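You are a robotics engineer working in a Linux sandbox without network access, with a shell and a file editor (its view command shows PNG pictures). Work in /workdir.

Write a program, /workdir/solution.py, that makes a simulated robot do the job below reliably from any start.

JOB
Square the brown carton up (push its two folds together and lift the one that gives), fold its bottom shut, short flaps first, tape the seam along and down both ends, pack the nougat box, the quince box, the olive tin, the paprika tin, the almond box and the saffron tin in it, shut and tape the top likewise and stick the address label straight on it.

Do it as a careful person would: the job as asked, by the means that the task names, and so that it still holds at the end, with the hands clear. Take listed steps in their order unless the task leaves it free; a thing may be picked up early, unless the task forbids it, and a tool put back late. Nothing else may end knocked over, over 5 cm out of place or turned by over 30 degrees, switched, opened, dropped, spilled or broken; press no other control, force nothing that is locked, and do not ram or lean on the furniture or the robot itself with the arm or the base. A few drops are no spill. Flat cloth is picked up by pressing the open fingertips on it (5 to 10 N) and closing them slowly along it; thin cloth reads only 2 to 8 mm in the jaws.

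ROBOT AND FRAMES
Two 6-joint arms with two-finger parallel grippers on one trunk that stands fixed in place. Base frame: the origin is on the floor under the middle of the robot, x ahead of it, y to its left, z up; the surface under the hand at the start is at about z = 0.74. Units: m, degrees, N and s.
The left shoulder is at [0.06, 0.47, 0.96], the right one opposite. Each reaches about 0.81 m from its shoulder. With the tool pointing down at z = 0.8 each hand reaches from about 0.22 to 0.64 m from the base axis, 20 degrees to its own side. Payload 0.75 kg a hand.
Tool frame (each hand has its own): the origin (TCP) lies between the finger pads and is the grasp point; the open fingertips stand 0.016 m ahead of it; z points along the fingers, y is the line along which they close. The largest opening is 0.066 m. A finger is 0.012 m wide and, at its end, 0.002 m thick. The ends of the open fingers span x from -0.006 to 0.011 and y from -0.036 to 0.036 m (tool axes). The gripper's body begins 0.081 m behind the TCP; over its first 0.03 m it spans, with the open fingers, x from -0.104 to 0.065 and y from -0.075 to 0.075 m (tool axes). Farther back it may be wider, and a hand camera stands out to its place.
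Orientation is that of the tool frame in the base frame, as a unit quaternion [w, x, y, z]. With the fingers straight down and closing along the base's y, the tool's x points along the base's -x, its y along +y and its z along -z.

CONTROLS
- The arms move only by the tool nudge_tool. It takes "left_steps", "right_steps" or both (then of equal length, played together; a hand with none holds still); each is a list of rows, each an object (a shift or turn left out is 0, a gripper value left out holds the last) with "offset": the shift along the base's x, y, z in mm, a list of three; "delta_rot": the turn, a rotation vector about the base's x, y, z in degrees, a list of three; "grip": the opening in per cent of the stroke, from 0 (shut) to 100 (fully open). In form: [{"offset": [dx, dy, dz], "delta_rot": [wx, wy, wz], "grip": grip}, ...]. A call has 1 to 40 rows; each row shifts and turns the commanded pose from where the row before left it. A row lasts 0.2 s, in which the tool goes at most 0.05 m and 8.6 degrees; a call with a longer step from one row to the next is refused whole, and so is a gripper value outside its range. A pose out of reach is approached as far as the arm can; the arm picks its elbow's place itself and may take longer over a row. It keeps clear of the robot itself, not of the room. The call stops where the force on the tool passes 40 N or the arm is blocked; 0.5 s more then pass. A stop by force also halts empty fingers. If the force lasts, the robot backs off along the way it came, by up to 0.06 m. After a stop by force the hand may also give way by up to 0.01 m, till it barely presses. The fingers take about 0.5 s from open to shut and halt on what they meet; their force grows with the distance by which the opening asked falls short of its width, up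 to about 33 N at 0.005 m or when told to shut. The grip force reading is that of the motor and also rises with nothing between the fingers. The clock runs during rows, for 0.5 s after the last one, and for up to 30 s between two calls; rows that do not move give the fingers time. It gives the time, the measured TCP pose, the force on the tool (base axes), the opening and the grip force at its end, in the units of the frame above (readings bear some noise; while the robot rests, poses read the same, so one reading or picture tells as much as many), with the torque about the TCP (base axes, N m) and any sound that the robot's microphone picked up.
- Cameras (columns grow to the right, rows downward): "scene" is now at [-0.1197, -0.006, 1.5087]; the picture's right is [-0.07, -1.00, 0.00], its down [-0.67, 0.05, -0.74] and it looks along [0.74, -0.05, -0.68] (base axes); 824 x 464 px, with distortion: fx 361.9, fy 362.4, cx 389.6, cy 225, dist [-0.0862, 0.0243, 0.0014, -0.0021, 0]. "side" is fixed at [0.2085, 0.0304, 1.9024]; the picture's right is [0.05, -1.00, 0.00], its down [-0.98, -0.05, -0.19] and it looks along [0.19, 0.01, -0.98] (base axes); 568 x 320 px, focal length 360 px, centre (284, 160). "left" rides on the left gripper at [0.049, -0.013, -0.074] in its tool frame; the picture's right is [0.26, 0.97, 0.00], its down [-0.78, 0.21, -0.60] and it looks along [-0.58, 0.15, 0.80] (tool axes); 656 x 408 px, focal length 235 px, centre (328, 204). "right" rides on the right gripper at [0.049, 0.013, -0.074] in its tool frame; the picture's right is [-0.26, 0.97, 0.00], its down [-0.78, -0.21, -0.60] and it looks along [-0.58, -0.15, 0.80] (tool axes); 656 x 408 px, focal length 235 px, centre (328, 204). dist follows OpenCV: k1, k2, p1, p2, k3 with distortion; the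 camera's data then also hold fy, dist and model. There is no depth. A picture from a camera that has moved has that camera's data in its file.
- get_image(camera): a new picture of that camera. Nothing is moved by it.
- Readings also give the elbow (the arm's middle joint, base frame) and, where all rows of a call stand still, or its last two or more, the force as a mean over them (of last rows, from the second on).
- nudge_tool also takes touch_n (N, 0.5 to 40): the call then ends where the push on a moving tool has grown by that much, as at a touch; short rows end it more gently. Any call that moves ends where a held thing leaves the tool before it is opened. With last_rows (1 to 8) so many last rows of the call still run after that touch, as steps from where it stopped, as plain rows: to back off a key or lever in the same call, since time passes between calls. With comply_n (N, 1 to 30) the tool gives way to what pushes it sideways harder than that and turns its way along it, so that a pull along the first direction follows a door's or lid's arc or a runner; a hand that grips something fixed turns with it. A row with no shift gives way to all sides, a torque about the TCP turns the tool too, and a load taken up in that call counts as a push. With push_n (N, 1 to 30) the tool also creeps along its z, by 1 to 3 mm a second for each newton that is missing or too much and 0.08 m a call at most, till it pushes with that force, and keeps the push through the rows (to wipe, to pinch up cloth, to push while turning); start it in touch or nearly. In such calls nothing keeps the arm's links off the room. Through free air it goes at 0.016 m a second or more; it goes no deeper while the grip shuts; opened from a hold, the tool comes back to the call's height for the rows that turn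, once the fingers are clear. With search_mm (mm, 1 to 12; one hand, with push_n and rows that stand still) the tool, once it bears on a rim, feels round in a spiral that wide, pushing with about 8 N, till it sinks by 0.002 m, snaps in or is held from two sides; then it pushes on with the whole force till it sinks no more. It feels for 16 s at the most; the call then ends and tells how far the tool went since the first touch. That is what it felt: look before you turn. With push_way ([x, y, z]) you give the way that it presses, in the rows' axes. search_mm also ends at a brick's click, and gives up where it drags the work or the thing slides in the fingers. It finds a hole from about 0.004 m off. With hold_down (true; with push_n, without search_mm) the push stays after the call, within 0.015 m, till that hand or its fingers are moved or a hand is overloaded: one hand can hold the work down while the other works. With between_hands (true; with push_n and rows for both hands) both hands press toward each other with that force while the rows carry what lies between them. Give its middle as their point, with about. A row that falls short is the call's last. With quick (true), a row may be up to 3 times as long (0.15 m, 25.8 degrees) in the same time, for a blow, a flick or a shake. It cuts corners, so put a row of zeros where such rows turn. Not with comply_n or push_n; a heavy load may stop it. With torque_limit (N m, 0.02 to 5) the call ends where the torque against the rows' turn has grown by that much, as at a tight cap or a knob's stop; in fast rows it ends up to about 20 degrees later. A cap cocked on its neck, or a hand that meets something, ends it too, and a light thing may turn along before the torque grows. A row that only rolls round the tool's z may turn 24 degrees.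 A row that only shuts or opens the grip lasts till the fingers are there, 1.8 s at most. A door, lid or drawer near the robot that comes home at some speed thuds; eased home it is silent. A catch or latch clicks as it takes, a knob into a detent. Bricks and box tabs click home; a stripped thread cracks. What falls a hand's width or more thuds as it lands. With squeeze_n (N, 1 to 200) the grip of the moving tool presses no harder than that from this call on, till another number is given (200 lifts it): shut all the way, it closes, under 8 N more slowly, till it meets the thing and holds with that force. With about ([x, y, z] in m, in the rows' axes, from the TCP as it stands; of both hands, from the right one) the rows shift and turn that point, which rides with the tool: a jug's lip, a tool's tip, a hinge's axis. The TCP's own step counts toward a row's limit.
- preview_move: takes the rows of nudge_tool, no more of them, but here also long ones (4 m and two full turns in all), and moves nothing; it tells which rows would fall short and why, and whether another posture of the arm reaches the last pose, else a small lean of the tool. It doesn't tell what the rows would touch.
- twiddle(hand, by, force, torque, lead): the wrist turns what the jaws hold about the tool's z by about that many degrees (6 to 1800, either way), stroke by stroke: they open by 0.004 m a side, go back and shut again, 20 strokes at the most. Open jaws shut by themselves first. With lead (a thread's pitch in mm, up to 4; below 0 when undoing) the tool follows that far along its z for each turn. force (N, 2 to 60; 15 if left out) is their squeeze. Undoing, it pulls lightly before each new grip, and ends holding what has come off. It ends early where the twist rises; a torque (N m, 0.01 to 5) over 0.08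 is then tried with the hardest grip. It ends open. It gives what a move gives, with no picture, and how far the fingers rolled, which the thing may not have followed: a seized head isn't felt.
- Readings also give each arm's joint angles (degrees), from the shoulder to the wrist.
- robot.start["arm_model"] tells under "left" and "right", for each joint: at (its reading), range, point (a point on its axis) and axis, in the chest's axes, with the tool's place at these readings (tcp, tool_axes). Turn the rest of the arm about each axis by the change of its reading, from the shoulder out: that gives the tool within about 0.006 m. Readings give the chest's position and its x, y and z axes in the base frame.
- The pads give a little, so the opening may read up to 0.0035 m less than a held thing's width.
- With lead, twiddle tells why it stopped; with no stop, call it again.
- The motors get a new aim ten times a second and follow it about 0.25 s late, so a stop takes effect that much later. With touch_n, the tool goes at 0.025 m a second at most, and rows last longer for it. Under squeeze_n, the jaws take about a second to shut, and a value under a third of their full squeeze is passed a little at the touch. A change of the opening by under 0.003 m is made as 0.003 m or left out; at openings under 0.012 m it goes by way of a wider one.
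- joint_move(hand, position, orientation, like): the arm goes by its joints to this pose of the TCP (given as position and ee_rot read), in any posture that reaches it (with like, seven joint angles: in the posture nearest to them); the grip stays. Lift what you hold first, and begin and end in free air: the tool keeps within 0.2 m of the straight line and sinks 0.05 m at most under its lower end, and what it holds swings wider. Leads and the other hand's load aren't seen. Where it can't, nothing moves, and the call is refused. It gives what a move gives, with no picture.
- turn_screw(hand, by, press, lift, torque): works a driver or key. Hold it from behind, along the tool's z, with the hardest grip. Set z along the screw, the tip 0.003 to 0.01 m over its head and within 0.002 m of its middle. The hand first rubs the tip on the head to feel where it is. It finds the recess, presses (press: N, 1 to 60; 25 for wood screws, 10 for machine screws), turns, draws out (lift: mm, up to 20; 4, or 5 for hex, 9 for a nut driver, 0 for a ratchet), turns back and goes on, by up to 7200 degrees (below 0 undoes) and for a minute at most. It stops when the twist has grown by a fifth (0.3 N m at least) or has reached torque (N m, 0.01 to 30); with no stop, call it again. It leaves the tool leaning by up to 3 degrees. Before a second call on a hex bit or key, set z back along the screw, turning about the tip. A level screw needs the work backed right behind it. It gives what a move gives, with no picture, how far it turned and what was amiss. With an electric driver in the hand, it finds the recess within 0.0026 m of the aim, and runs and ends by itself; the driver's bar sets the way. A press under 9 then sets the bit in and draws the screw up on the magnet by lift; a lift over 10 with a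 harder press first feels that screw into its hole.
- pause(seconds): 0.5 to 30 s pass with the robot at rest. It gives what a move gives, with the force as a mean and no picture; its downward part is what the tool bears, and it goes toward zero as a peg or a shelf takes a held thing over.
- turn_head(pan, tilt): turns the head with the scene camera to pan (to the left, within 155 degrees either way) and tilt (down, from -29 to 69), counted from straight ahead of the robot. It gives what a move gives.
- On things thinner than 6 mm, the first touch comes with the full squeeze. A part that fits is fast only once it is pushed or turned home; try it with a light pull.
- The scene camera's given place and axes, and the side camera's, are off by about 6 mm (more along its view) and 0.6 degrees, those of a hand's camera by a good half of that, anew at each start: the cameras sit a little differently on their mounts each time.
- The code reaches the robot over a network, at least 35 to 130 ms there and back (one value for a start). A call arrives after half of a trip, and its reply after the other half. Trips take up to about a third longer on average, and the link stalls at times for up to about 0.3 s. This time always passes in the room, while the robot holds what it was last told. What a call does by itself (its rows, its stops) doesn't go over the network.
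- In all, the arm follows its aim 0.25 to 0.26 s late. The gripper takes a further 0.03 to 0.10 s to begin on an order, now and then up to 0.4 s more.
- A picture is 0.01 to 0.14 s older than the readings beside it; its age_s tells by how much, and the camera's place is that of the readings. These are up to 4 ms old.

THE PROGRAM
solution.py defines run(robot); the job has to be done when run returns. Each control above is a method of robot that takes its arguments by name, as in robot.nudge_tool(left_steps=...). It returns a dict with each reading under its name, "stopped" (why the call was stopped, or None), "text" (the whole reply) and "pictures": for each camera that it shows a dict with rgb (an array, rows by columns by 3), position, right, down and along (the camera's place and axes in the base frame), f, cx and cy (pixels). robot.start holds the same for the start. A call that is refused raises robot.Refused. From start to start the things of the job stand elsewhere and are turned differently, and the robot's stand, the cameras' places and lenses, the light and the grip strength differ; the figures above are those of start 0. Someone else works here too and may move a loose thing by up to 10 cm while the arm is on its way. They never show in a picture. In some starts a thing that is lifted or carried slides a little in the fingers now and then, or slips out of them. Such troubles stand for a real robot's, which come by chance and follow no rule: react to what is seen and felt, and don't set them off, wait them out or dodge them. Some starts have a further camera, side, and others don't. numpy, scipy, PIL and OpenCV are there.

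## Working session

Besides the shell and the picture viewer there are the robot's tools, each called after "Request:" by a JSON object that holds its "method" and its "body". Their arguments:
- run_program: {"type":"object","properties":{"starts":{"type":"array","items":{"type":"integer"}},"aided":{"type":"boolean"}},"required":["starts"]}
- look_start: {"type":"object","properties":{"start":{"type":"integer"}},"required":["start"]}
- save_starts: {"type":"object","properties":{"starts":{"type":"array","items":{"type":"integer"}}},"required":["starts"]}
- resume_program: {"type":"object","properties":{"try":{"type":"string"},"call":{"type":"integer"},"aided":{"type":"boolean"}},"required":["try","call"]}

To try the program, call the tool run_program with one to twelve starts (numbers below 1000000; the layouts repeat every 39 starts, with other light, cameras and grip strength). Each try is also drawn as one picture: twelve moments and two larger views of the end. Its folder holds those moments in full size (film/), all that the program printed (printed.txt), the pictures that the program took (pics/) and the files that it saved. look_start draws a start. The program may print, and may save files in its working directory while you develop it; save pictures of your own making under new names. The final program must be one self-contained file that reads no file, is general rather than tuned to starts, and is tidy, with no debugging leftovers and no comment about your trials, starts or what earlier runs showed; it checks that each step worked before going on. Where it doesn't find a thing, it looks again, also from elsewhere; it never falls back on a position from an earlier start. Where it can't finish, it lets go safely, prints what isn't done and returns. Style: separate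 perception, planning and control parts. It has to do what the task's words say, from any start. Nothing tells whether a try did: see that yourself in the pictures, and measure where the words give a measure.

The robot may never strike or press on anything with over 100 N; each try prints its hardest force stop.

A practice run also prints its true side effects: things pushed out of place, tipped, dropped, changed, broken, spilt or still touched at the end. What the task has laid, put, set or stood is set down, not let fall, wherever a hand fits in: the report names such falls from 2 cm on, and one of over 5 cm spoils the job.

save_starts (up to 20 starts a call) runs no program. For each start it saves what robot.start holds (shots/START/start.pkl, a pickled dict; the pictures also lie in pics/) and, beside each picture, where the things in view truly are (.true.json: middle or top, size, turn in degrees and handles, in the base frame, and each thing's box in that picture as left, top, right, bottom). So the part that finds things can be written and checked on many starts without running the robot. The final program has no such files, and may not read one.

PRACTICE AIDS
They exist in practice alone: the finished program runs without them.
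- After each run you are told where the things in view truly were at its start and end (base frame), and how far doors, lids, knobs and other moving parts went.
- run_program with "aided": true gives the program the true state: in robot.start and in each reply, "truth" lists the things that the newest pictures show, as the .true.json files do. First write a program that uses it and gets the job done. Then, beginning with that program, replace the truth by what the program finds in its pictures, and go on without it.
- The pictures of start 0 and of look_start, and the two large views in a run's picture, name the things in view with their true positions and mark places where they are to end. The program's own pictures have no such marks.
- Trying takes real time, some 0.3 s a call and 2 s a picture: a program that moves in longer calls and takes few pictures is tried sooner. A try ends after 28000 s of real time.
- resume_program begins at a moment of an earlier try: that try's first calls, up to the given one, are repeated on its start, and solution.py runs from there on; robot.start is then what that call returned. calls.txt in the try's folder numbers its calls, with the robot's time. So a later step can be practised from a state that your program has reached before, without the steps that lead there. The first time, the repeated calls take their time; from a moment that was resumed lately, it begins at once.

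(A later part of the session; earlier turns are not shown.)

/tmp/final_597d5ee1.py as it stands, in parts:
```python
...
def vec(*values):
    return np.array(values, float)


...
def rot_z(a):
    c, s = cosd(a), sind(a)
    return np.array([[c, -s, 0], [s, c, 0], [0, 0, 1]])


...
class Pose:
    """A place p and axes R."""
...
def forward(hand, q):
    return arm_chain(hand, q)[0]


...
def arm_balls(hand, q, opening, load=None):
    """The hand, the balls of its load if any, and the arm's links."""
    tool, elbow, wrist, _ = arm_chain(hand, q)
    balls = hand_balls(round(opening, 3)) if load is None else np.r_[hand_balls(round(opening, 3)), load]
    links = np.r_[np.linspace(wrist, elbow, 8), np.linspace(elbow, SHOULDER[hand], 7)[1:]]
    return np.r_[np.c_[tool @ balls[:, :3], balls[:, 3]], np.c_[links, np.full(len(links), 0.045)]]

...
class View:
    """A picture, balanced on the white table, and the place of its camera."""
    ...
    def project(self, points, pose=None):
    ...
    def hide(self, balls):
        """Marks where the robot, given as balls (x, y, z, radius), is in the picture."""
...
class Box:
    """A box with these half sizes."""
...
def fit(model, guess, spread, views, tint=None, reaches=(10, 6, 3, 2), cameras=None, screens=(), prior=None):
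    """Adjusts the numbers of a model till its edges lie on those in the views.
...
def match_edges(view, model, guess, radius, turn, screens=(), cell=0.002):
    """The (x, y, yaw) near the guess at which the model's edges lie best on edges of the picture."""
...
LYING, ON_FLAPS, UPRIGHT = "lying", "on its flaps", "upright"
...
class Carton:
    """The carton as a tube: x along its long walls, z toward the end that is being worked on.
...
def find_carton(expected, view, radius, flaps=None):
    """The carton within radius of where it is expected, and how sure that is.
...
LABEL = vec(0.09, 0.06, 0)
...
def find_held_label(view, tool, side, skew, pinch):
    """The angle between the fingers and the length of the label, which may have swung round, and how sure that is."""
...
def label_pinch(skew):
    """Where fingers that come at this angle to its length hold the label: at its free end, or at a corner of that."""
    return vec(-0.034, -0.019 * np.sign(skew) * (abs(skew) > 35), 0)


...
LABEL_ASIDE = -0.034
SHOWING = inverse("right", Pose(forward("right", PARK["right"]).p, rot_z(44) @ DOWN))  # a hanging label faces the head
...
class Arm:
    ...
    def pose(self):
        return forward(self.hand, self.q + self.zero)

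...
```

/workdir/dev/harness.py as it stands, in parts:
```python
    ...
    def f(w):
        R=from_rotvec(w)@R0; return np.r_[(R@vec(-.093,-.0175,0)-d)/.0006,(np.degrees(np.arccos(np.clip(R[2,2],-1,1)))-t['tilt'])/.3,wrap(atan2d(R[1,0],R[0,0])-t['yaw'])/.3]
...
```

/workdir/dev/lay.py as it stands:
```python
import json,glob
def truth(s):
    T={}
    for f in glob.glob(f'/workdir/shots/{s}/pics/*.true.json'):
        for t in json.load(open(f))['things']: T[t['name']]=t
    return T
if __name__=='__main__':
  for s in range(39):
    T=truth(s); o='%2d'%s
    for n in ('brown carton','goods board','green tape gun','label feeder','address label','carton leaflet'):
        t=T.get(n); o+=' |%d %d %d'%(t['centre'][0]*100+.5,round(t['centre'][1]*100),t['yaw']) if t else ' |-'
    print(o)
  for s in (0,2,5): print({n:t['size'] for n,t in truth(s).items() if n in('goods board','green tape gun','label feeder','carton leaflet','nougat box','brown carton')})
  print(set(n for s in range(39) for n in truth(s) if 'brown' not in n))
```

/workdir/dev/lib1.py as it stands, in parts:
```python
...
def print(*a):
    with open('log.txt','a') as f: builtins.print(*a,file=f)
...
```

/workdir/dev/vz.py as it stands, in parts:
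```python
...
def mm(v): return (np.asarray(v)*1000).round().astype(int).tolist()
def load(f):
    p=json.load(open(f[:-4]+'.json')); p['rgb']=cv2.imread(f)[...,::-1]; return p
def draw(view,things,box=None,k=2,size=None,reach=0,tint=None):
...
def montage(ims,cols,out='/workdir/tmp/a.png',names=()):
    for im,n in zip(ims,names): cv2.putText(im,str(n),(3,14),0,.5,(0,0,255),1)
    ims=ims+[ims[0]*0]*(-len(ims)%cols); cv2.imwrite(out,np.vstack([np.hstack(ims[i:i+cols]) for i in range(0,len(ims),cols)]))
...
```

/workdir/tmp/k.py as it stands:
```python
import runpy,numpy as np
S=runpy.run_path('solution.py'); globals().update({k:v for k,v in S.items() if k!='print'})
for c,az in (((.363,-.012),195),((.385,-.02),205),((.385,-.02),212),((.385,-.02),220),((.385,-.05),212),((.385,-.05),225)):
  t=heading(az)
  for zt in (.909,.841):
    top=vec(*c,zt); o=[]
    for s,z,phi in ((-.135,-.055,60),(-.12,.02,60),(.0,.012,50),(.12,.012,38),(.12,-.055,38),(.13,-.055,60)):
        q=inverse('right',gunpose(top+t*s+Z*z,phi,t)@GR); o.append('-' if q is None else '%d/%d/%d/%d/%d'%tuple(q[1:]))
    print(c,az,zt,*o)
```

```bash
cd /workdir; md5sum solution.py /tmp/final_597d5ee1.py; cat tmp/chk.sh; bash tmp/chk.sh 152
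```

```text
597d5ee164e207000b7ffefdecf06cee  solution.py
597d5ee164e207000b7ffefdecf06cee  /tmp/final_597d5ee1.py
export PYTHONPATH=dev:tmp:$PYTHONPATH OMP_NUM_THREADS=1
for d in runs/$1_*; do echo -n "${d: -3} $(cat $d/printed.txt) "; ls $d/pics | grep png | grep -v side | sort -n | sed 's/.*_\(.\)[a-z]*.png/\1/' | tr -d '\n' | cut -c21- | python3 -c "
import re,sys; print(re.sub('s{4,}',lambda m:'(%d)'%len(m[0]),sys.stdin.read().strip()))"; done
for k in 5 4 3; do python3 tmp/e$k.py $1 && cp tmp/a.png tmp/a$k.png; done
python3 -c "
import cv2,numpy as np
I=[cv2.imread('tmp/a%d.png'%k) for k in (5,4,3)]; cv2.imwrite('tmp/a.png',np.vstack([cv2.resize(i,(1000,i.shape[0]*1000//i.shape[1]),interpolation=cv2.INTER_AREA) for i in I]))"
615  ssr(31)rssrl(8)llsllslllsllslllslll(21)rssrlrrsss
616  ssr(34)rssrl(8)llsllsllssllllsllsllsll(27)rssrlrrsss
617  ssr(26)rssrl(8)llsllsllsllsllsll(22)rssrlrrsss
618  ssr(29)rssrl(8)llsllsllsllsllsllsllll(21)rssrlrrsss
619  ssr(38)r(4)rl(8)llsllsllsllsllsll(21)rssrlrrsss
620  ssrsr(31)rssrl(8)lllsllslllsllslllsll(21)rssrlrr(8)rsr
621  ssr(33)rssrl(8)llsllsllsllsllsll(22)rssrlrrsss
622  ssr(28)rssrl(8)llssllllsllsllsllsllsll(21)rssrlrrsss
624  ssrsr(31)r(6)rl(8)llsllsllsllsllslll(21)rssrlrrsss
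625  ssr(26)rssrl(8)llsllsllsllsllsll(22)rssrlrrsss
627  ssr(31)rssrl(8)llsllsllssllllsllsllsll(21)rssrlrrsss
628  ssr(26)rssrl(8)llsllsllsllsllsll(25)rssrlrrsss
```

View /workdir/tmp/a.png

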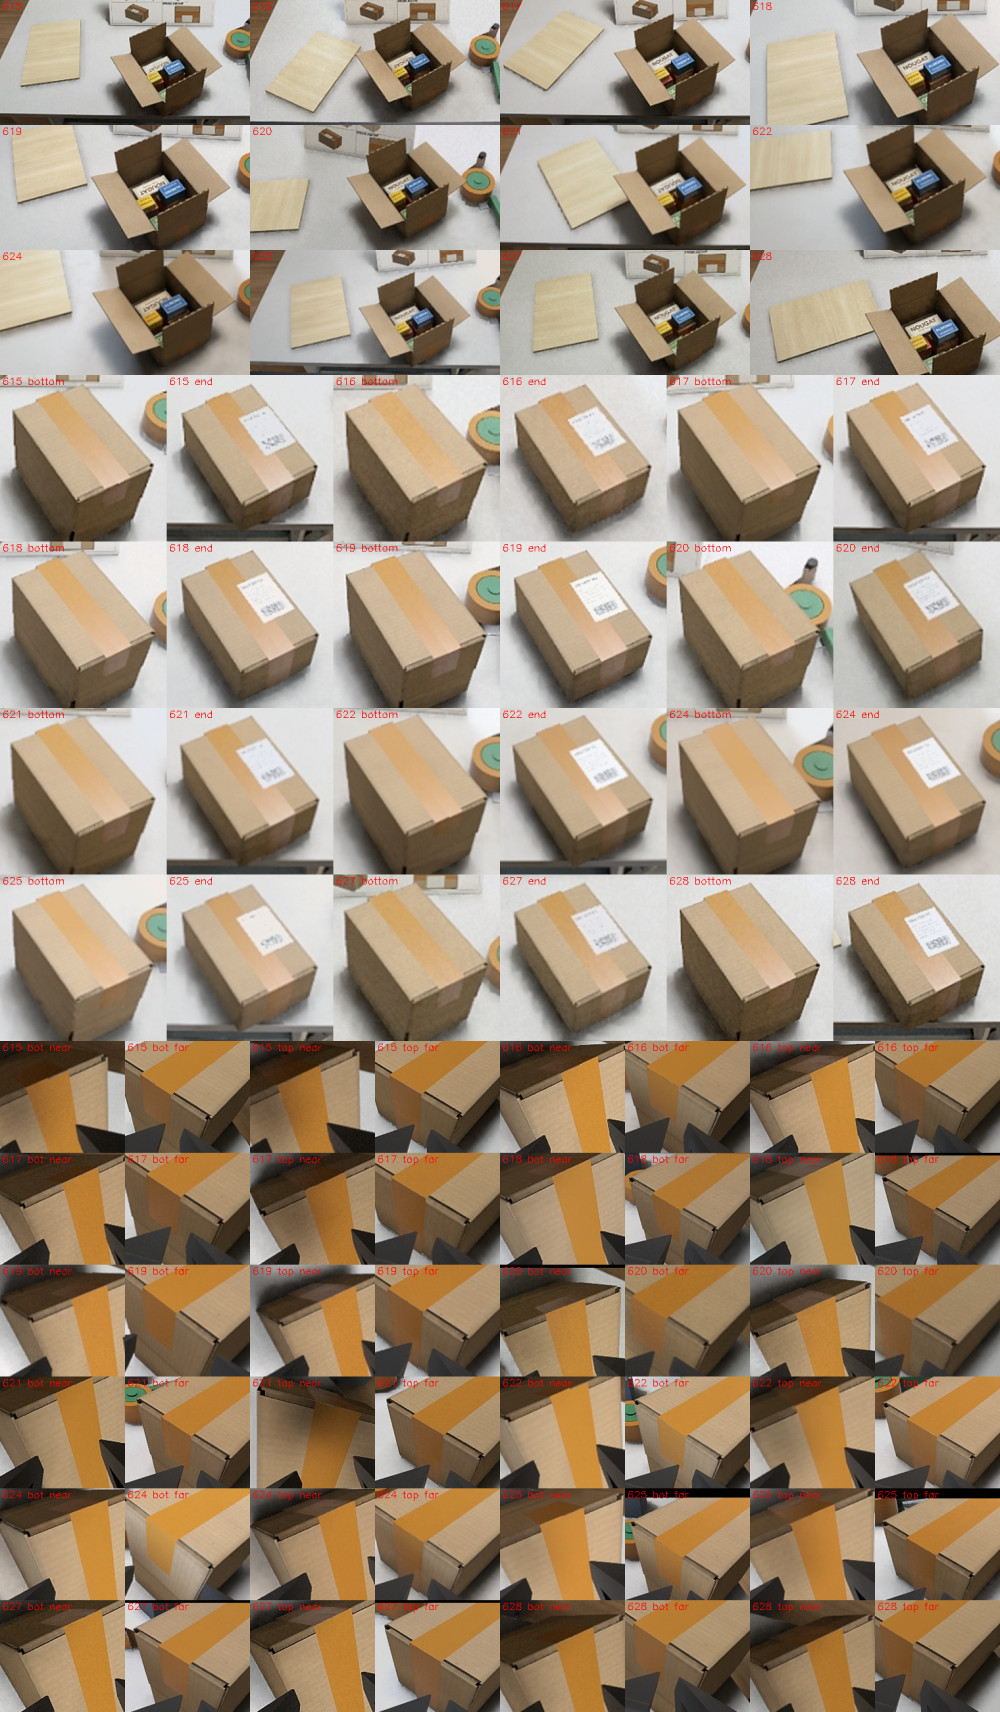

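```bash
cd /workdir; cat tmp/p2.py; cat tmp/e5.py tmp/e4.py tmp/e3.py; ls runs | tail -14; ls runs/152_*620*; ls runs/152_*620*/pics | grep png | tail -30; wc -l src/*.py
```

```text
from vz import *
import re
ims=[];names=[]
for a in sys.argv[2:]:
    s,pat=a.split(':'); F=sorted(glob.glob('runs/%s_start%s/pics/*.png'%(sys.argv[1],s)),key=lambda f:int(f.split('/')[-1].split('_')[0])); F=[f for f in F if 'side' not in f]; q=''.join(f.split('_')[-1][0] for f in F)
    m=list(re.finditer(pat,q))[-1]
    for f in F[m.start():m.end()]:
        w=View('x',load(f)); u=w.project(vec(.42,.08,.82))
        ims.append(draw(w,[],box=(u[0]-190,u[1]-119,u[0]+190,u[1]+119) if 'scene' in f else (0,0,656,408),size=(256,160))); names.append(s+' '+f.split('/')[-1].split('_')[0])
montage(ims,6,names=names)
from vz import *
import re
ims=[];names=[]
for d in sorted(glob.glob('/workdir/runs/%s*'%sys.argv[1])):
    F=sorted(glob.glob(d+'/pics/*.png'),key=lambda f:int(f.split('/')[-1].split('_')[0])); F=[f for f in F if 'side' not in f]; s=''.join(f.split('_')[-1][0] for f in F)
    I=[m.end()-1 for m in re.finditer('lls',s) if m.start()>30]
    for i in ([I[2],I[4]] if d[-3:] in sys.argv[2:] else [])+[I[-1]+1]:
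        w=View('scene',load(F[i])); u=w.project(vec(.42,.12,.79)); ims.append(draw(w,[],box=(u[0]-150,u[1]-75,u[0]+150,u[1]+75),size=(380,190))); names.append(d[-3:])
montage(ims,4,names=names)
from vz import *
def crop(w,P,size):
    uv=w.project(np.array(P)); c=(uv.min(0)+uv.max(0))/2; r=(uv.max(0)-uv.min(0))/2+4; s=np.array(size); r=s/2*max(2*r/s)
    return draw(w,[],box=np.r_[c-r,c+r],size=size)
def bright(im): 
    a=np.asarray(im); b=(255*(a/255.)**.7).astype('uint8'); return b if isinstance(im,np.ndarray) else type(im)._new(im,__import__('PIL.Image').Image.fromarray(b).im)
ims=[];names=[]
for d in sorted(glob.glob('/workdir/runs/%s*'%sys.argv[1])):
    F=sorted(glob.glob(d+'/pics/*.png'),key=lambda f:int(f.split('/')[-1].split('_')[0])); B=None
    for i in range(24,len(F)):
        if F[i].endswith('left.png') and F[i-1].endswith('right.png'):
            w=View('scene',load(F[i-2]))
            c=max((find_carton(Carton(.365,-.045,30,90,st,[90]*4),w,.06) for st in (ON_FLAPS,UPRIGHT)),key=lambda r:r[1])[0]
            if c.stance==ON_FLAPS: B=w,c
    w=View('scene',load([f for f in F if f.endswith('scene.png')][-1])); c=find_carton(Carton(.365,0,30,90,UPRIGHT,[90]*4),w,.13)[0]
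    for (w,c),n in ((B,' bottom'),((w,c),' end')):
        ims.append(bright(crop(w,[c.top+c.u*a+c.w*b-Z*z for a in(-.11,.11) for b in(-.075,.075) for z in (0,.1)],(250,250)))); names.append(d[-3:]+n)
montage(ims,6,names=names)
from vz import *
import os
def crop(w,P,size):
    uv=w.project(np.array(P)); c=(uv.min(0)+uv.max(0))/2; r=(uv.max(0)-uv.min(0))/2+4; s=np.array(size); r=s/2*max(2*r/s)
    return draw(w,[],box=np.r_[c-r,c+r],size=size)
ims=[];names=[]
for d in sorted(glob.glob('/workdir/runs/%s*'%sys.argv[1])):
    F=sorted(glob.glob(d+'/pics/*.png'),key=lambda f:int(f.split('/')[-1].split('_')[0])); k=0
    for i in range(24,len(F)):
        if F[i].endswith('left.png') and F[i-1].endswith('right.png'):
            c=max((find_carton(Carton(.365,-.045,30,90,st,[90]*4),View('scene',load(F[i-2])),.06) for st in (ON_FLAPS,UPRIGHT)),key=lambda r:r[1])[0]
            for f,sg in ((F[i-1],-1),(F[i],1)):
                w=View('x',load(f)); ims.append(crop(w,[c.top+c.u*sg*a+c.w*b-Z*z for a,z in((.109,.07),(.04,0)) for b in(-.06,.06)],(190,170)))
                names.append(d[-3:]+(' bot' if c.stance==ON_FLAPS else ' top')+(' far' if sg>0 else ' near'))
montage(ims,8,names=names)
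151_start662
151_start676
152_start615
152_start616
152_start617
152_start618
152_start619
152_start620
152_start621
152_start622
152_start624
152_start625
152_start627
152_start628
calls.txt
film
film.png
pics
printed.txt
solution.py
504_scene.png
519_scene.png
523_scene.png
535_scene.png
537_scene.png
542_scene.png
544_scene.png
547_scene.png
549_scene.png
551_scene.png
553_scene.png
555_scene.png
576_right.png
578_scene.png
579_scene.png
581_right.png
584_left.png
587_right.png
589_right.png
596_scene.png
598_scene.png
617_scene.png
622_scene.png
630_scene.png
635_scene.png
646_scene.png
650_scene.png
666_right.png
670_scene.png
689_right.png
   212 src/a_base.py
   353 src/b_vision.py
   491 src/c_things.py
    90 src/d_eyes.py
   799 src/e_plan.py
   265 src/f_ctrl.py
   985 src/g_job.py
  3195 total
```

```bash
cd /workdir; export PYTHONPATH=dev:tmp:$PYTHONPATH OMP_NUM_THREADS=1; python3 tmp/p2.py 152 616:sllssllll 622:sllssllll 627:sllssllll 618:sllslllls 620:rrssssssssrsr; cp tmp/a.png tmp/b1.png; python3 tmp/p2.py 152 '619:rssssrl' '624:rssssssrl' '620:ssrsr(?=s)' '624:ssrsr'; cp tmp/a.png tmp/b2.png
```

```text
(no output)
```

View /workdir/tmp/b1.png

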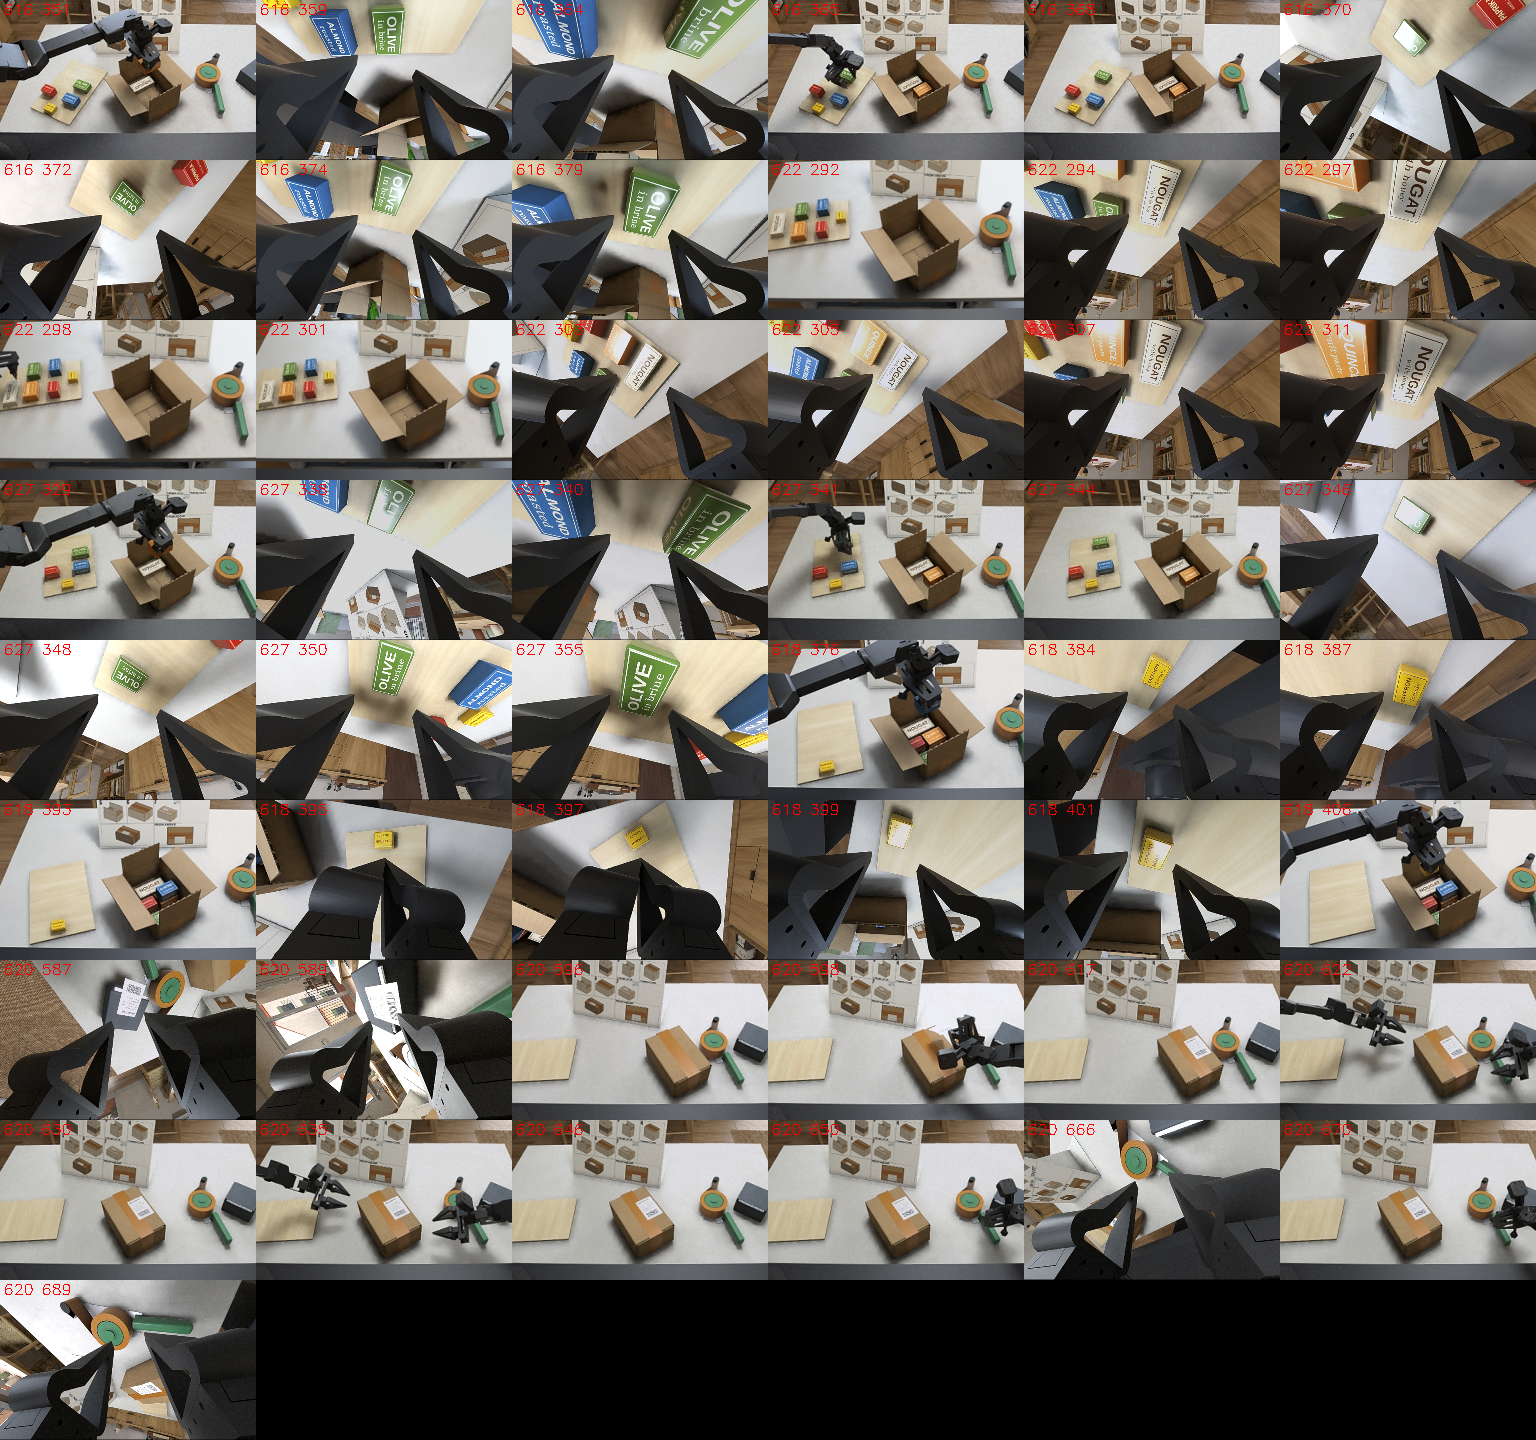

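View /workdir/tmp/b2.png

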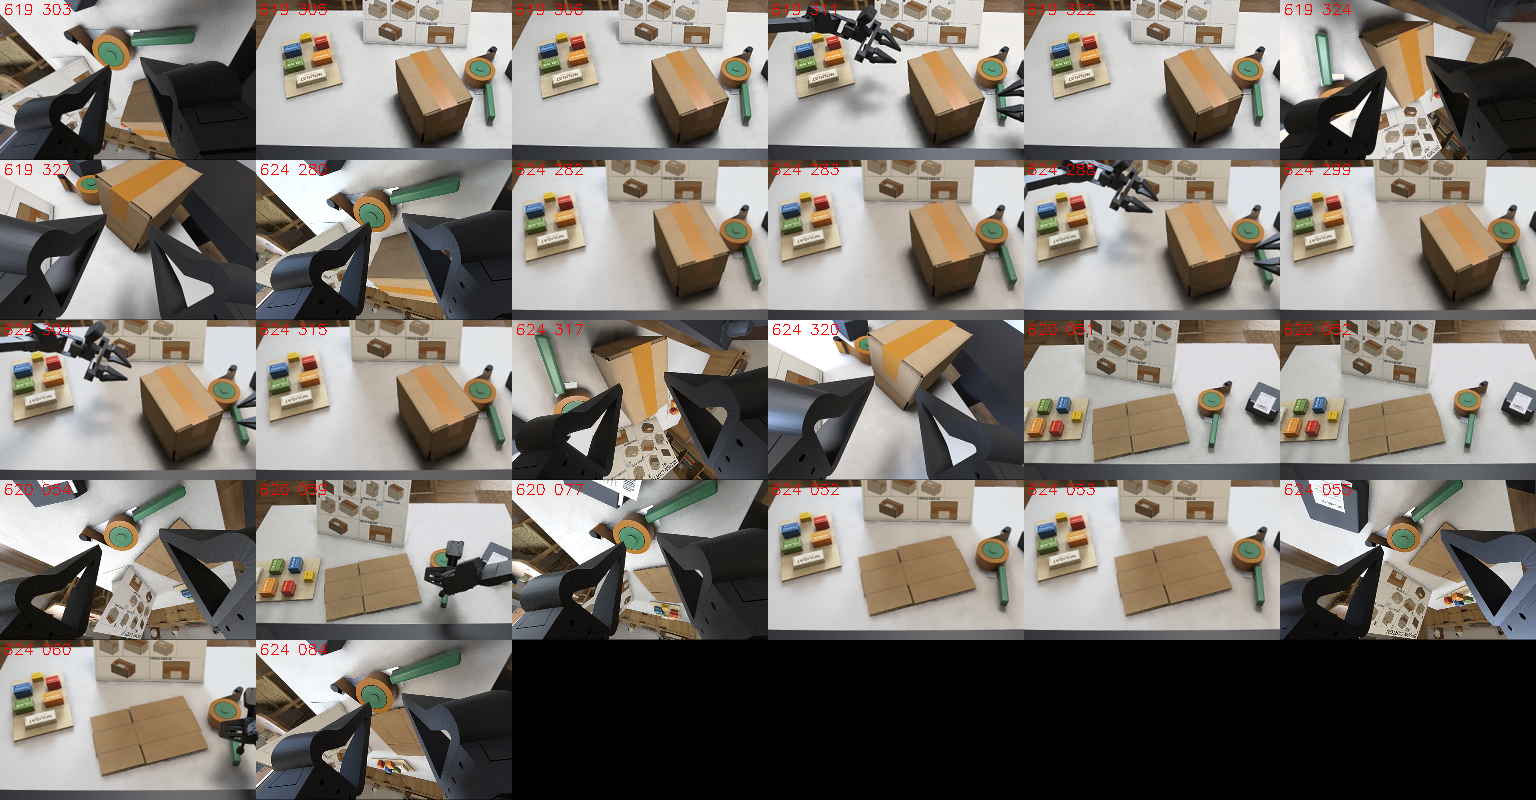

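```bash
cd /workdir; grep -n "label" src/*.py | grep "def \|class "; cat tmp/l6.py; echo ----; cat tmp/l7.py; echo; sed -n '/def take_label/,$p' src/g_job.py
```

```text
src/c_things.py:417:def feeder_close_up(label, view):
src/c_things.py:424:def held_label_parts(tool, side, x):
src/c_things.py:439:def find_held_label(view, tool, side, skew, pinch):
src/c_things.py:465:def label_askew(view, middle, yaw):
src/e_plan.py:553:def label_pinch(skew):
src/e_plan.py:558:def peeling(label):
src/g_job.py:887:    def take_label(self):
src/g_job.py:910:    def stick_label(self):
src/g_job.py:929:    def check_label(self):
from vz import *
S=forward('right',SHOWING)
for run in sorted(glob.glob('runs/1[23]*_*/views.pkl')):
    run=run[:-10]
    if int(run[5:8])<128: continue
    try: V=views(run[5:])
    except Exception as e: continue
    I=[i for i,v in enumerate(V) if v['by'][0]=='take_label']
    if not I: continue
    v=V[I[-1]]; t=V[I[-1]-1]['tools']['right']; side=np.sign(t.R[2,1]); w=mkview(v); skew=wrap(atan2d(t.R[1,2],t.R[0,2])-yaw_of(v['label'].pose))
    T=[x['T'] for x in V if x['by'][0]=='stick_label']
    if not T: continue
    T=T[-1]; tool=v['tools']['right']
    print(run[5:],side,round(skew),'%.1f/%.2f'%find_held_label(w,tool,side,skew,label_pinch(skew)), 'address label' in T and 'brown carton' in T and round(wrap(T['address label']['yaw']-T['brown carton']['yaw']+90,180),1), mm(tool.p-S.p), to_rotvec(tool.R@S.R.T).round(), 'address label' in v['T'] and {k:v['T']['address label'][k] for k in ('yaw','tilt')})
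----
from lab import *
ims=[];names=[]
for n,v,f1,f2 in cases():
    o=[(find_held_label(v,S,side,k,label_pinch(k)),side,k) for side in (1,) for k in (0,14,-14,60,-75)]
    w=View('scene',load(f2)); c=find_carton(Carton(.365,0,30,90,UPRIGHT,[90]*4),w,.13)[0]
    m=lambda x:[Box(Pose(vec(x[0],x[1],c.top[2]),rot_z(x[2])),LABEL/2)]
    x,_=match_edges(w,m,vec(*(c.top+c.w*LABEL_ASIDE)[:2],c.yaw),.02,12); x,b=fit(m,x,(.004,.004,4),[w],None,(3,2,2))
    print(n,' '.join('%d>%.1f/%.2f'%(k,*r) for r,s,k in o),' end %.1f %.2f'%(x[2]-c.yaw,b),mm(c.pose.inverse()@m(x)[0].pose.p)[:2] if hasattr(c,'pose') else mm([(m(x)[0].pose.p-c.top)@a for a in (c.u,c.w)]))
    if int(n)>=508:
        r,s,k=max(o,key=lambda t:t[0][1])
        u=v.project(S@vec(0,0,.04)); r=40
        ims.append(draw(v,[],box=(u[0]-r,u[1]-r,u[0]+r,u[1]+r),size=(380,380))); names.append(n)
montage(ims,4,names=names)

    def take_label(self):
        """Returns how the label lies in the hand: which side is up, how far it is turned, and where it is pinched."""
        self.see_feeder_closely()
        for _ in range(4):
            strokes = self.line_up(lambda: {"right": peeling(self.label)}, self.see_feeder, {"right": 0.03},
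                                   {"right": (False, True)}, ("feeder",))
            self.follow(strokes, 1, 2)
            self.body.settle("right")
            self.follow(strokes, 2, 3, step=0.01)
            self.body.settle("right")
            tool = self.arms["right"].pose
            self.grasp(strokes, 200)
            self.work(strokes, 3, 4, step=0.006)
            self.follow(strokes, 4, step=0.015)
            self.go_to("right", SHOWING, rest=2)
            view = self.look()
            side, skew = np.sign(tool.R[2, 1]), wrap(atan2d(tool.R[1, 2], tool.R[0, 2]) - yaw_of(self.label.pose))
            seen, backing = find_held_label(view, self.arms["right"].pose, side, skew, label_pinch(skew))
            if backing > PLAIN or not is_white(view, self.label.pose @ (X * 0.02)):
                return side, seen if backing > PLAIN else skew, label_pinch(skew)
            self.release("right", 0.03)
        raise Failure("the label does not come off")

    def stick_label(self):
        held = self.take_label()
        strokes = self.line_up(lambda: {"right": laying(self.carton, *held)}, self.see_carton, {"right": None},
                               {"right": (False, True)})
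        self.follow(strokes, 1, 2)
        self.body.settle("right")
        self.work(strokes, 2, 6, step=0.005)
        self.approach("left", [dabbing(self.carton, 0.02)], 0.02, but=("right",))
        self.work({"left": dabbing(self.carton, 0.02)}, 1, 4, step=0.005)
        self.release("right", 0.008)
        self.work(strokes, 6, 7, step=0.005)
        self.follow(strokes, 7)
        self.work({"left": dabbing(self.carton, 0.02)}, 4)
        for along in (-0.03, -0.018, 0.008, 0.03):
            self.work({"left": dabbing(self.carton, along)}, 1)
        self.back_off("left", Z * 0.03)
        self.park(*HANDS)
        self.check_label()

    def check_label(self):
        view, middle = self.look(), self.carton.top + self.carton.w * LABEL_ASIDE
        if not is_white(view, middle + self.carton.u * 0.01):
            raise Failure("the label is not on the lid")
        askew = label_askew(view, middle, self.carton.yaw)
        if askew > 5:
            print(f"Not done: sticking the label on straight; it is {askew:.0f} degrees askew.")

    def return_gun(self):
        """A gun that was laid aside goes back to where it was found."""
        if gun_gap(self.gun, self.gun_found) > 0.75:
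            self.room.gun_home = self.gun_found
            self.bring_to(clear_of_gun, 33)
            self.move_gun()

    def steps(self):
        return [("finding the things", self.survey), ("making room", self.make_room),
                ("squaring the carton up", self.square_up), ("standing it bottom up", self.stand_up),
                ("folding the bottom's short flaps", self.fold_short_flaps), ("shutting the bottom", self.shut_long_flaps),
                ("taping the bottom", self.tape), ("turning the carton over", self.turn_over),
                ("packing the goods", self.pack_all),
                ("folding the top's short flaps", self.fold_short_flaps), ("shutting the top", self.shut_top),
                ("taping the top", self.tape), ("sticking the label on", self.stick_label),
                ("putting the tape gun back", self.return_gun)]

    def carry_out(self, step):
        """A step that breaks off is begun once more, from where the things then are."""
        try:
            step()
        except (Failure, self.robot.Refused):
            self.let_go()
            if self.gun_found:
                self.take_stock()
            step()

    def take_stock(self):
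        for name, box in self.goods.items():
            self.note_goods(name, box)
        if self.carton.stance == LYING:
            self.see_lying_carton()
        else:
            self.see_carton({flap: (min(self.carton.flaps[flap] - 20, 10), 90) for flap in (LEFT, RIGHT)}, 0.04)
        self.note_gun(self.gun)
        self.see_gun_closely()
        self.park("right")


def run(robot):
    job = Job(robot)
    steps = job.steps()
    try:
        while steps:
            job.carry_out(steps[0][1])
            del steps[0]
    except Exception as failure:
        job.let_go()
        print(f"Stopped because {failure}. Not done: {', '.join(name for name, _ in steps)}.")
```

```bash
cd /workdir; export PYTHONPATH=dev:tmp:$PYTHONPATH OMP_NUM_THREADS=1; sed -n 395,491p src/c_things.py; sed -n 545,610p src/e_plan.py; cat tmp/lab.py
```

```text
    """The label and the feeder under it, from the label's middle and the way into the feeder; a fourth number raises them."""
    label = Pose(vec(x[0], x[1], LABEL_HEIGHT + sum(x[3:])), rot_z(x[2]))
    return [Box(label, LABEL / 2), Box(label @ Pose(vec(0.0425, 0, -0.0385), np.eye(3)), FEEDER / 2)]


def slate(view):
    """Dark grey or blue; in a strong light, pale blue."""
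    bluish = np.maximum(ramp(view.saturation, 0.25, 0.15), ramp(np.abs(wrap(view.hue + 140)), 45, 30))
    return np.maximum(np.float32(ramp(view.value, 0.74, 0.6) * bluish), view.tint(-144, 16, 0.1))


def find_feeder(views, middle, radius):
    view, place = views[0], middle
    for span in (radius, 0.02):
        place, score = match(view, slate(view), feeder_parts, vec(*place[:2], LABEL_HEIGHT), span, range(-84, 85, 6), unlike=1)
    body = feeder_parts(place)[1].pose.p
    guesses = [vec(*(body - 0.0425 * heading(yaw))[:2], yaw) for yaw in place[2] + vec(0, 90, -90) if abs(yaw) < 100]
    place, _ = max((match_edges(view, feeder_parts, guess, 0.024, 12) for guess in guesses), key=lambda item: item[1])
    place, backing = fit(feeder_parts, place, (0.004, 0.004, 4), views, None, (4, 3, 2))
    return feeder_parts(place), min(2 * score - 0.3, backing)


def feeder_close_up(label, view):
    """The feeder whose place is nearly known, also in height, and how sure that is."""
    guess = vec(*label.pose.p[:2], yaw_of(label.pose), label.pose.p[2] - LABEL_HEIGHT)
    place, backing = fit(feeder_parts, guess, (0.004, 0.004, 2, 0.004), [view], None, (8, 5, 3, 2))
    return feeder_parts(place), backing


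def held_label_parts(tool, side, x):
    """The label that hangs from the fingertips, from their angle to its length and where on it they are."""
    return [Box(tool @ at_tips(vec(*x[1:]), frame(heading(x[0]), y=side * Z)).inverse(), LABEL / 2)]


PATCH = np.stack(np.meshgrid(*[np.linspace(-0.012, 0.012, 7)] * 2, [0]), -1)[:, :, 0]


def like_patch(view, points):
    """How well each pixel has the colour that shows at these points; dark print on it counts as alike."""
    soft = np.log(cv2.GaussianBlur(view.rgb, (0, 0), 0.7) + 0.02)
    change = soft - np.percentile(sample(soft, view.project(points)), 65, axis=(0, 1))
    return np.float32(ramp(change.std(2), 0.09, 0.025) * ramp(change.mean(2), 0.5, 0.15))


def find_held_label(view, tool, side, skew, pinch):
    """The angle between the fingers and the length of the label, which may have swung round, and how sure that is."""
    def model(x):
        return held_label_parts(tool, side, x)

    best = (-1.0, vec(skew, *pinch))
    paper = like_patch(view, model(best[1])[0].pose @ PATCH)
    shifts = np.array(list(itertools.product(*[np.arange(-0.016, 0.017, 0.002)] * 2, [0])))
    for turn in range(-45, 46, 3):
        label, = model(vec(skew + turn, *pinch))
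        outline = Outline([label], view)
        if len(outline.uv) > 10:
            uv = view.project(outline.points - (shifts @ label.pose.R.T)[:, None])
            scores = (sample(paper, uv - 1.5 * outline.normal) - sample(paper, uv + 1.5 * outline.normal)).mean(1)
            best = max(best, (scores.max(), vec(skew + turn, *(pinch + shifts[scores.argmax()]))), key=lambda item: item[0])
    x, backing = fit(model, best[1], (5, 0.003, 0.003, 0.001), [view], lambda _: paper, (2, 2))
    return x[0], backing


def is_white(view, middle):
    """Whether the label shows round this point."""
    uv = view.project(middle + PATCH)
    value, saturation, blue = (sample(image, uv) for image in (view.value, view.saturation, slate(view)))
    return np.mean((value > 0.72) & (saturation < 0.16) & (blue < 0.5)) > 0.5


def label_askew(view, middle, yaw):
    """By how many degrees the label that lies level near this point is turned from this yaw."""
    def model(x):
        return [Box(Pose(vec(x[0], x[1], middle[2]), rot_z(x[2])), LABEL / 2)]

    place, _ = match_edges(view, model, vec(*middle[:2], yaw), 0.02, 32)
    place, _ = fit(model, place, (0.004, 0.004, 4), [view], None, (3, 2, 2))
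    return abs(place[2] - yaw)


def leaflet_parts(x):
    """The leaflet on its stand, from the middle of its foot."""
    foot = Pose(vec(x[0], x[1], TABLE), rot_z(x[2]) @ rot_y(33))
    return [Box(foot @ Pose(Z * 0.158, np.eye(3)), (0.003, 0.21, 0.158))]


def find_leaflet(view):
    """By its rows of drawings on white."""
    stroke = disc(0.036 * view.focal[0])
    paper = cv2.morphologyEx(view.rgb.min(2), cv2.MORPH_CLOSE, stroke)
    drawn = ramp(paper - view.rgb.min(2), 0.15, 0.3)
    likeness = np.float32(ramp(paper, 0.6, 0.75) * ramp(cv2.morphologyEx(drawn, cv2.MORPH_CLOSE, stroke), 0.2, 0.6))
    place = vec(0.66, 0.05)
    for radius in (0.25, 0.08, 0.03):
        place, score = match(view, likeness, leaflet_parts, vec(*place[:2], TABLE), radius, range(-30, 31, 6), 0.008)
    place, _ = fit(leaflet_parts, place, (0.02, 0.02, 5), [view], None, (8, 5, 3))
    return leaflet_parts(place), 2 * score
    grip, place, tilt = goods_grip(name, half), Pose(middle, rot_z(carton.yaw + 90)), 17 * np.sign(along)
    rise = 0.004 + half[2] * (cosd(tilt) - 1) + half[1] * abs(sind(tilt))
    down = (place.turned(rot(carton.w, -tilt), place.p) + Z * rise) @ grip
    over = (place - carton.u * along * 0.9 - carton.w * across * 0.15 + Z * (rise + 0.045)) @ grip
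    top = over + Z * (0.96 - over.p[2]) + carton.w * max(-across, 0)
    return [stop(p) for p in (top, over, down + Z * 0.034, down, down + Z * 0.02, over + Z * 0.01, top)]


def label_pinch(skew):
    """Where fingers that come at this angle to its length hold the label: at its free end, or at a corner of that."""
    return vec(-0.034, -0.019 * np.sign(skew) * (abs(skew) > 35), 0)


def peeling(label):
    """Ways to pinch the label and peel it off; it is pinched at stop 2. Steeper fingers would squeeze it out."""
    way, strokes = label.pose.R[:, 0], []
    for skew, pitch, side in itertools.product((0, 14, -14, 60, 75, -75), (35, 25), (1, -1)):
        coming = rot_z(skew) @ way
        tool = at_tips(label.pose @ label_pinch(skew), frame(leaning(coming, 90 - pitch), y=side * Z))
        strokes.append([stop(tool + offset) for offset in (Z * 0.04 - coming * 0.022, Z * 0.001 - coming * 0.022, 0 * Z,
                                                           way * 0.023 + Z * 0.057, way * 0.023 + Z * 0.1)])
    return strokes


LABEL_ASIDE = -0.034
SHOWING = inverse("right", Pose(forward("right", PARK["right"]).p, rot_z(44) @ DOWN))  # a hanging label faces the head


def laying(carton, side, skew, pinch):
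    """Ways to lay the label along the seam, its hanging end first; the fingers draw out after stop 5."""
    way, strokes = heading(carton.yaw + skew), []
    held = carton.top + carton.w * LABEL_ASIDE + rot_z(carton.yaw) @ pinch + Z * 0.003
    lever = np.abs(heading(skew)) @ (LABEL / 2 + np.abs(pinch))
    for pitch in (25, 34, 43):
        poses = [at_tips(held + (way * (1 - cosd(a)) + Z * sind(a)) * lever, frame(leaning(way, 90 - pitch), y=side * Z))
                 for a in np.linspace(pitch + 5, 0, 4)]
        strokes.append([stop(p) for p in (poses[0] + Z * 0.07, poses[0] + Z * 0.015, *poses,
                                          poses[-1] - way * 0.04 + Z * 0.004, poses[-1] - way * 0.06 + Z * 0.06)])
    return strokes


def dabbing(carton, along):
    """The left fingertips press the label on, so far from its middle."""
    pose = on_lid(carton, -along, LABEL_ASIDE, 0, 35)
    return [stop(pose + Z * 0.04), stop(pose + Z * 0.008), stop(pose), stop(pose, -Z * 5), stop(pose + Z * 0.02)]


# ======================================================================================
# Planning: where to work
# ======================================================================================

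def rehearse(room, hand, strokes, opening=0.03, flips=(False,), but=(), load=None):
    """The margin of the best of these strokes, the carton and the other arm aside."""
    def gap_at(postures):
        balls = [arm_balls(hand, q, opening, load)[:-12] for q in postures]
        return room.gaps(np.concatenate(balls), ("carton", *but)).min()

    best = -99.0
    for stroke, flipped in itertools.product(strokes, flips):
        best = max(best, rate(hand, stroke, gap_at, flipped)[0])
        if best > 15:
            break
    return best


def carton_room(room, carton):
from vz import *
import re,os
S=forward('right',SHOWING); balls=arm_balls('right',SHOWING,0.0)
def cases():
    for d in sorted(glob.glob('runs/13[56]_*')+glob.glob('runs/140_*')):
        F=sorted(glob.glob(d+'/pics/*.png'),key=lambda f:int(f.split('/')[-1].split('_')[0]))
        s=''.join(f.split('_')[-1][0] for f in F); m=list(re.finditer('rlrr+s',s))
        if not m or m[-1].end()<len(s)-6: continue
        i=m[-1].end()-1; v=View('scene',load(F[i])); v.hide(balls)
        yield d[-3:],v,F[i+1],F[i+2]
```

```bash
cd /workdir; export PYTHONPATH=dev:tmp:$PYTHONPATH OMP_NUM_THREADS=1; cat > tmp/l8.py <<'E'
from vz import *
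import re
S=forward('right',SHOWING); balls=arm_balls('right',SHOWING,0.0)
ims=[];names=[]
for d in sorted(sum((glob.glob('runs/%s_*'%r) for r in sys.argv[1].split(',')),[])):
    F=sorted(glob.glob(d+'/pics/*.png'),key=lambda f:int(f.split('/')[-1].split('_')[0])); F=[f for f in F if 'side' not in f]
    s=''.join(f.split('_')[-1][0] for f in F); m=list(re.finditer('rlrr+s',s))
    i=m[-1].end()-1; v=View('scene',load(F[i])); v.hide(balls); n=d[-3:]
    o=[(find_held_label(v,S,1,k,label_pinch(k)),k) for k in (0,14,-14,60,-75)]
    w=View('scene',load(F[i+2])); c=find_carton(Carton(.365,0,30,90,UPRIGHT,[90]*4),w,.13)[0]
    mm_=lambda x:[Box(Pose(vec(x[0],x[1],c.top[2]),rot_z(x[2])),LABEL/2)]
    x,_=match_edges(w,mm_,vec(*(c.top+c.w*LABEL_ASIDE)[:2],c.yaw),.02,12); x,b=fit(mm_,x,(.004,.004,4),[w],None,(3,2,2))
    print(n,' '.join('%d>%.1f/%.2f'%(k,*r) for r,k in o),' end %.1f %.2f'%(x[2]-c.yaw,b),mm([(mm_(x)[0].pose.p-c.top)@a for a in (c.u,c.w)]))
    if n in sys.argv[2:]:
        u=v.project(S@vec(0,0,.04)); r=40
        ims.append(draw(v,[],box=(u[0]-r,u[1]-r,u[0]+r,u[1]+r),size=(380,380))); names.append(n)
        u=w.project(c.top); r=70
        ims.append(draw(View('scene',load(F[i+1])),[],box=(u[0]-r,u[1]-r,u[0]+r,u[1]+r),size=(380,380))); names.append(n)
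        ims.append(draw(w,[],box=(u[0]-r,u[1]-r,u[0]+r,u[1]+r),size=(380,380))); names.append(n)
montage(ims,3,names=names)
E
python3 tmp/l8.py 151,152 627 628
```

```text
601 0>-0.2/0.96 14>-0.3/1.00 -14>-0.1/0.96 60>14.4/0.37 -75>-121.2/0.26  end -0.0 1.00 [2, -33]
604 0>1.1/1.00 14>1.4/1.00 -14>1.2/1.00 60>44.6/0.25 -75>-89.3/0.35  end -0.3 1.00 [1, -33]
605 0>-0.4/1.00 14>-0.5/1.00 -14>-0.3/1.00 60>13.7/0.36 -75>-90.6/0.33  end 0.1 1.00 [2, -34]
606 0>0.2/0.97 14>-0.2/0.97 -14>-0.4/0.97 60>15.1/0.24 -75>-121.1/0.33  end 0.1 1.00 [-1, -37]
607 0>2.1/1.00 14>2.0/1.00 -14>1.4/1.00 60>13.0/0.43 -75>-29.2/0.21  end 1.2 1.00 [2, -35]
608 0>-0.0/1.00 14>-0.2/1.00 -14>0.5/1.00 60>14.1/0.33 -75>-35.9/0.21  end -0.2 1.00 [3, -35]
609 0>0.2/0.94 14>-0.3/0.91 -14>-0.4/0.94 60>15.5/0.29 -75>-30.3/0.18  end -0.1 1.00 [4, -37]
610 0>-0.1/0.97 14>-0.7/0.97 -14>-0.0/0.97 60>12.9/0.37 -75>-117.3/0.23  end -0.0 1.00 [3, -35]
611 0>0.8/0.97 14>1.1/0.97 -14>0.9/0.97 60>14.8/0.34 -75>-51.2/0.18  end -0.4 1.00 [4, -34]
613 0>-0.4/0.93 14>-0.4/0.96 -14>-1.1/0.96 60>41.7/0.32 -75>-51.6/0.39  end -0.0 1.00 [2, -35]
662 0>-0.1/1.00 14>0.0/1.00 -14>0.2/1.00 60>39.5/0.24 -75>-92.3/0.33  end 0.3 1.00 [0, -37]
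676 0>-0.1/1.00 14>-0.1/1.00 -14>0.0/1.00 60>14.8/0.29 -75>-55.8/0.17  end -0.0 1.00 [2, -35]
615 0>0.3/0.96 14>0.0/1.00 -14>1.1/0.96 60>15.2/0.42 -75>-46.2/0.16  end -0.1 1.00 [-1, -38]
616 0>0.6/0.91 14>1.7/0.91 -14>17.2/0.33 60>78.1/0.24 -75>-112.7/0.22  end 0.6 1.00 [0, -31]
617 0>0.4/1.00 14>-0.2/1.00 -14>-0.4/1.00 60>14.6/0.35 -75>-52.7/0.42  end 0.3 1.00 [4, -32]
618 0>0.8/1.00 14>1.4/1.00 -14>0.9/1.00 60>14.3/0.39 -75>-32.3/0.31  end 0.3 1.00 [-1, -35]
619 0>-1.9/0.75 14>-2.9/0.84 -14>-1.7/0.75 60>41.6/0.27 -75>-92.0/0.25  end -0.9 1.00 [1, -36]
620 0>-0.7/0.96 14>-0.9/0.93 -14>-0.5/0.96 60>39.1/0.08 -75>-90.6/0.32  end 0.3 1.00 [4, -36]
621 0>0.7/1.00 14>0.3/1.00 -14>0.1/1.00 60>13.1/0.40 -75>-89.2/0.39  end -0.1 1.00 [0, -35]
622 0>0.7/1.00 14>1.0/0.97 -14>0.8/1.00 60>12.4/0.35 -75>-35.6/0.11  end -0.7 1.00 [-2, -33]
624 0>-0.7/1.00 14>-1.1/1.00 -14>-1.2/1.00 60>12.5/0.33 -75>-29.4/0.23  end -0.0 1.00 [2, -34]
625 0>-0.5/0.96 14>-0.8/0.96 -14>-1.5/0.92 60>15.4/0.26 -75>-48.5/0.38  end 0.0 1.00 [0, -34]
627 0>46.3/0.65 14>51.1/0.85 -14>-31.5/0.37 60>54.8/1.00 -75>-33.0/0.46  end -2.8 1.00 [1, -37]
628 0>-11.5/0.97 14>-12.1/1.00 -14>-12.3/0.97 60>74.8/0.38 -75>-30.2/0.39  end -3.3 1.00 [-2, -33]
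```

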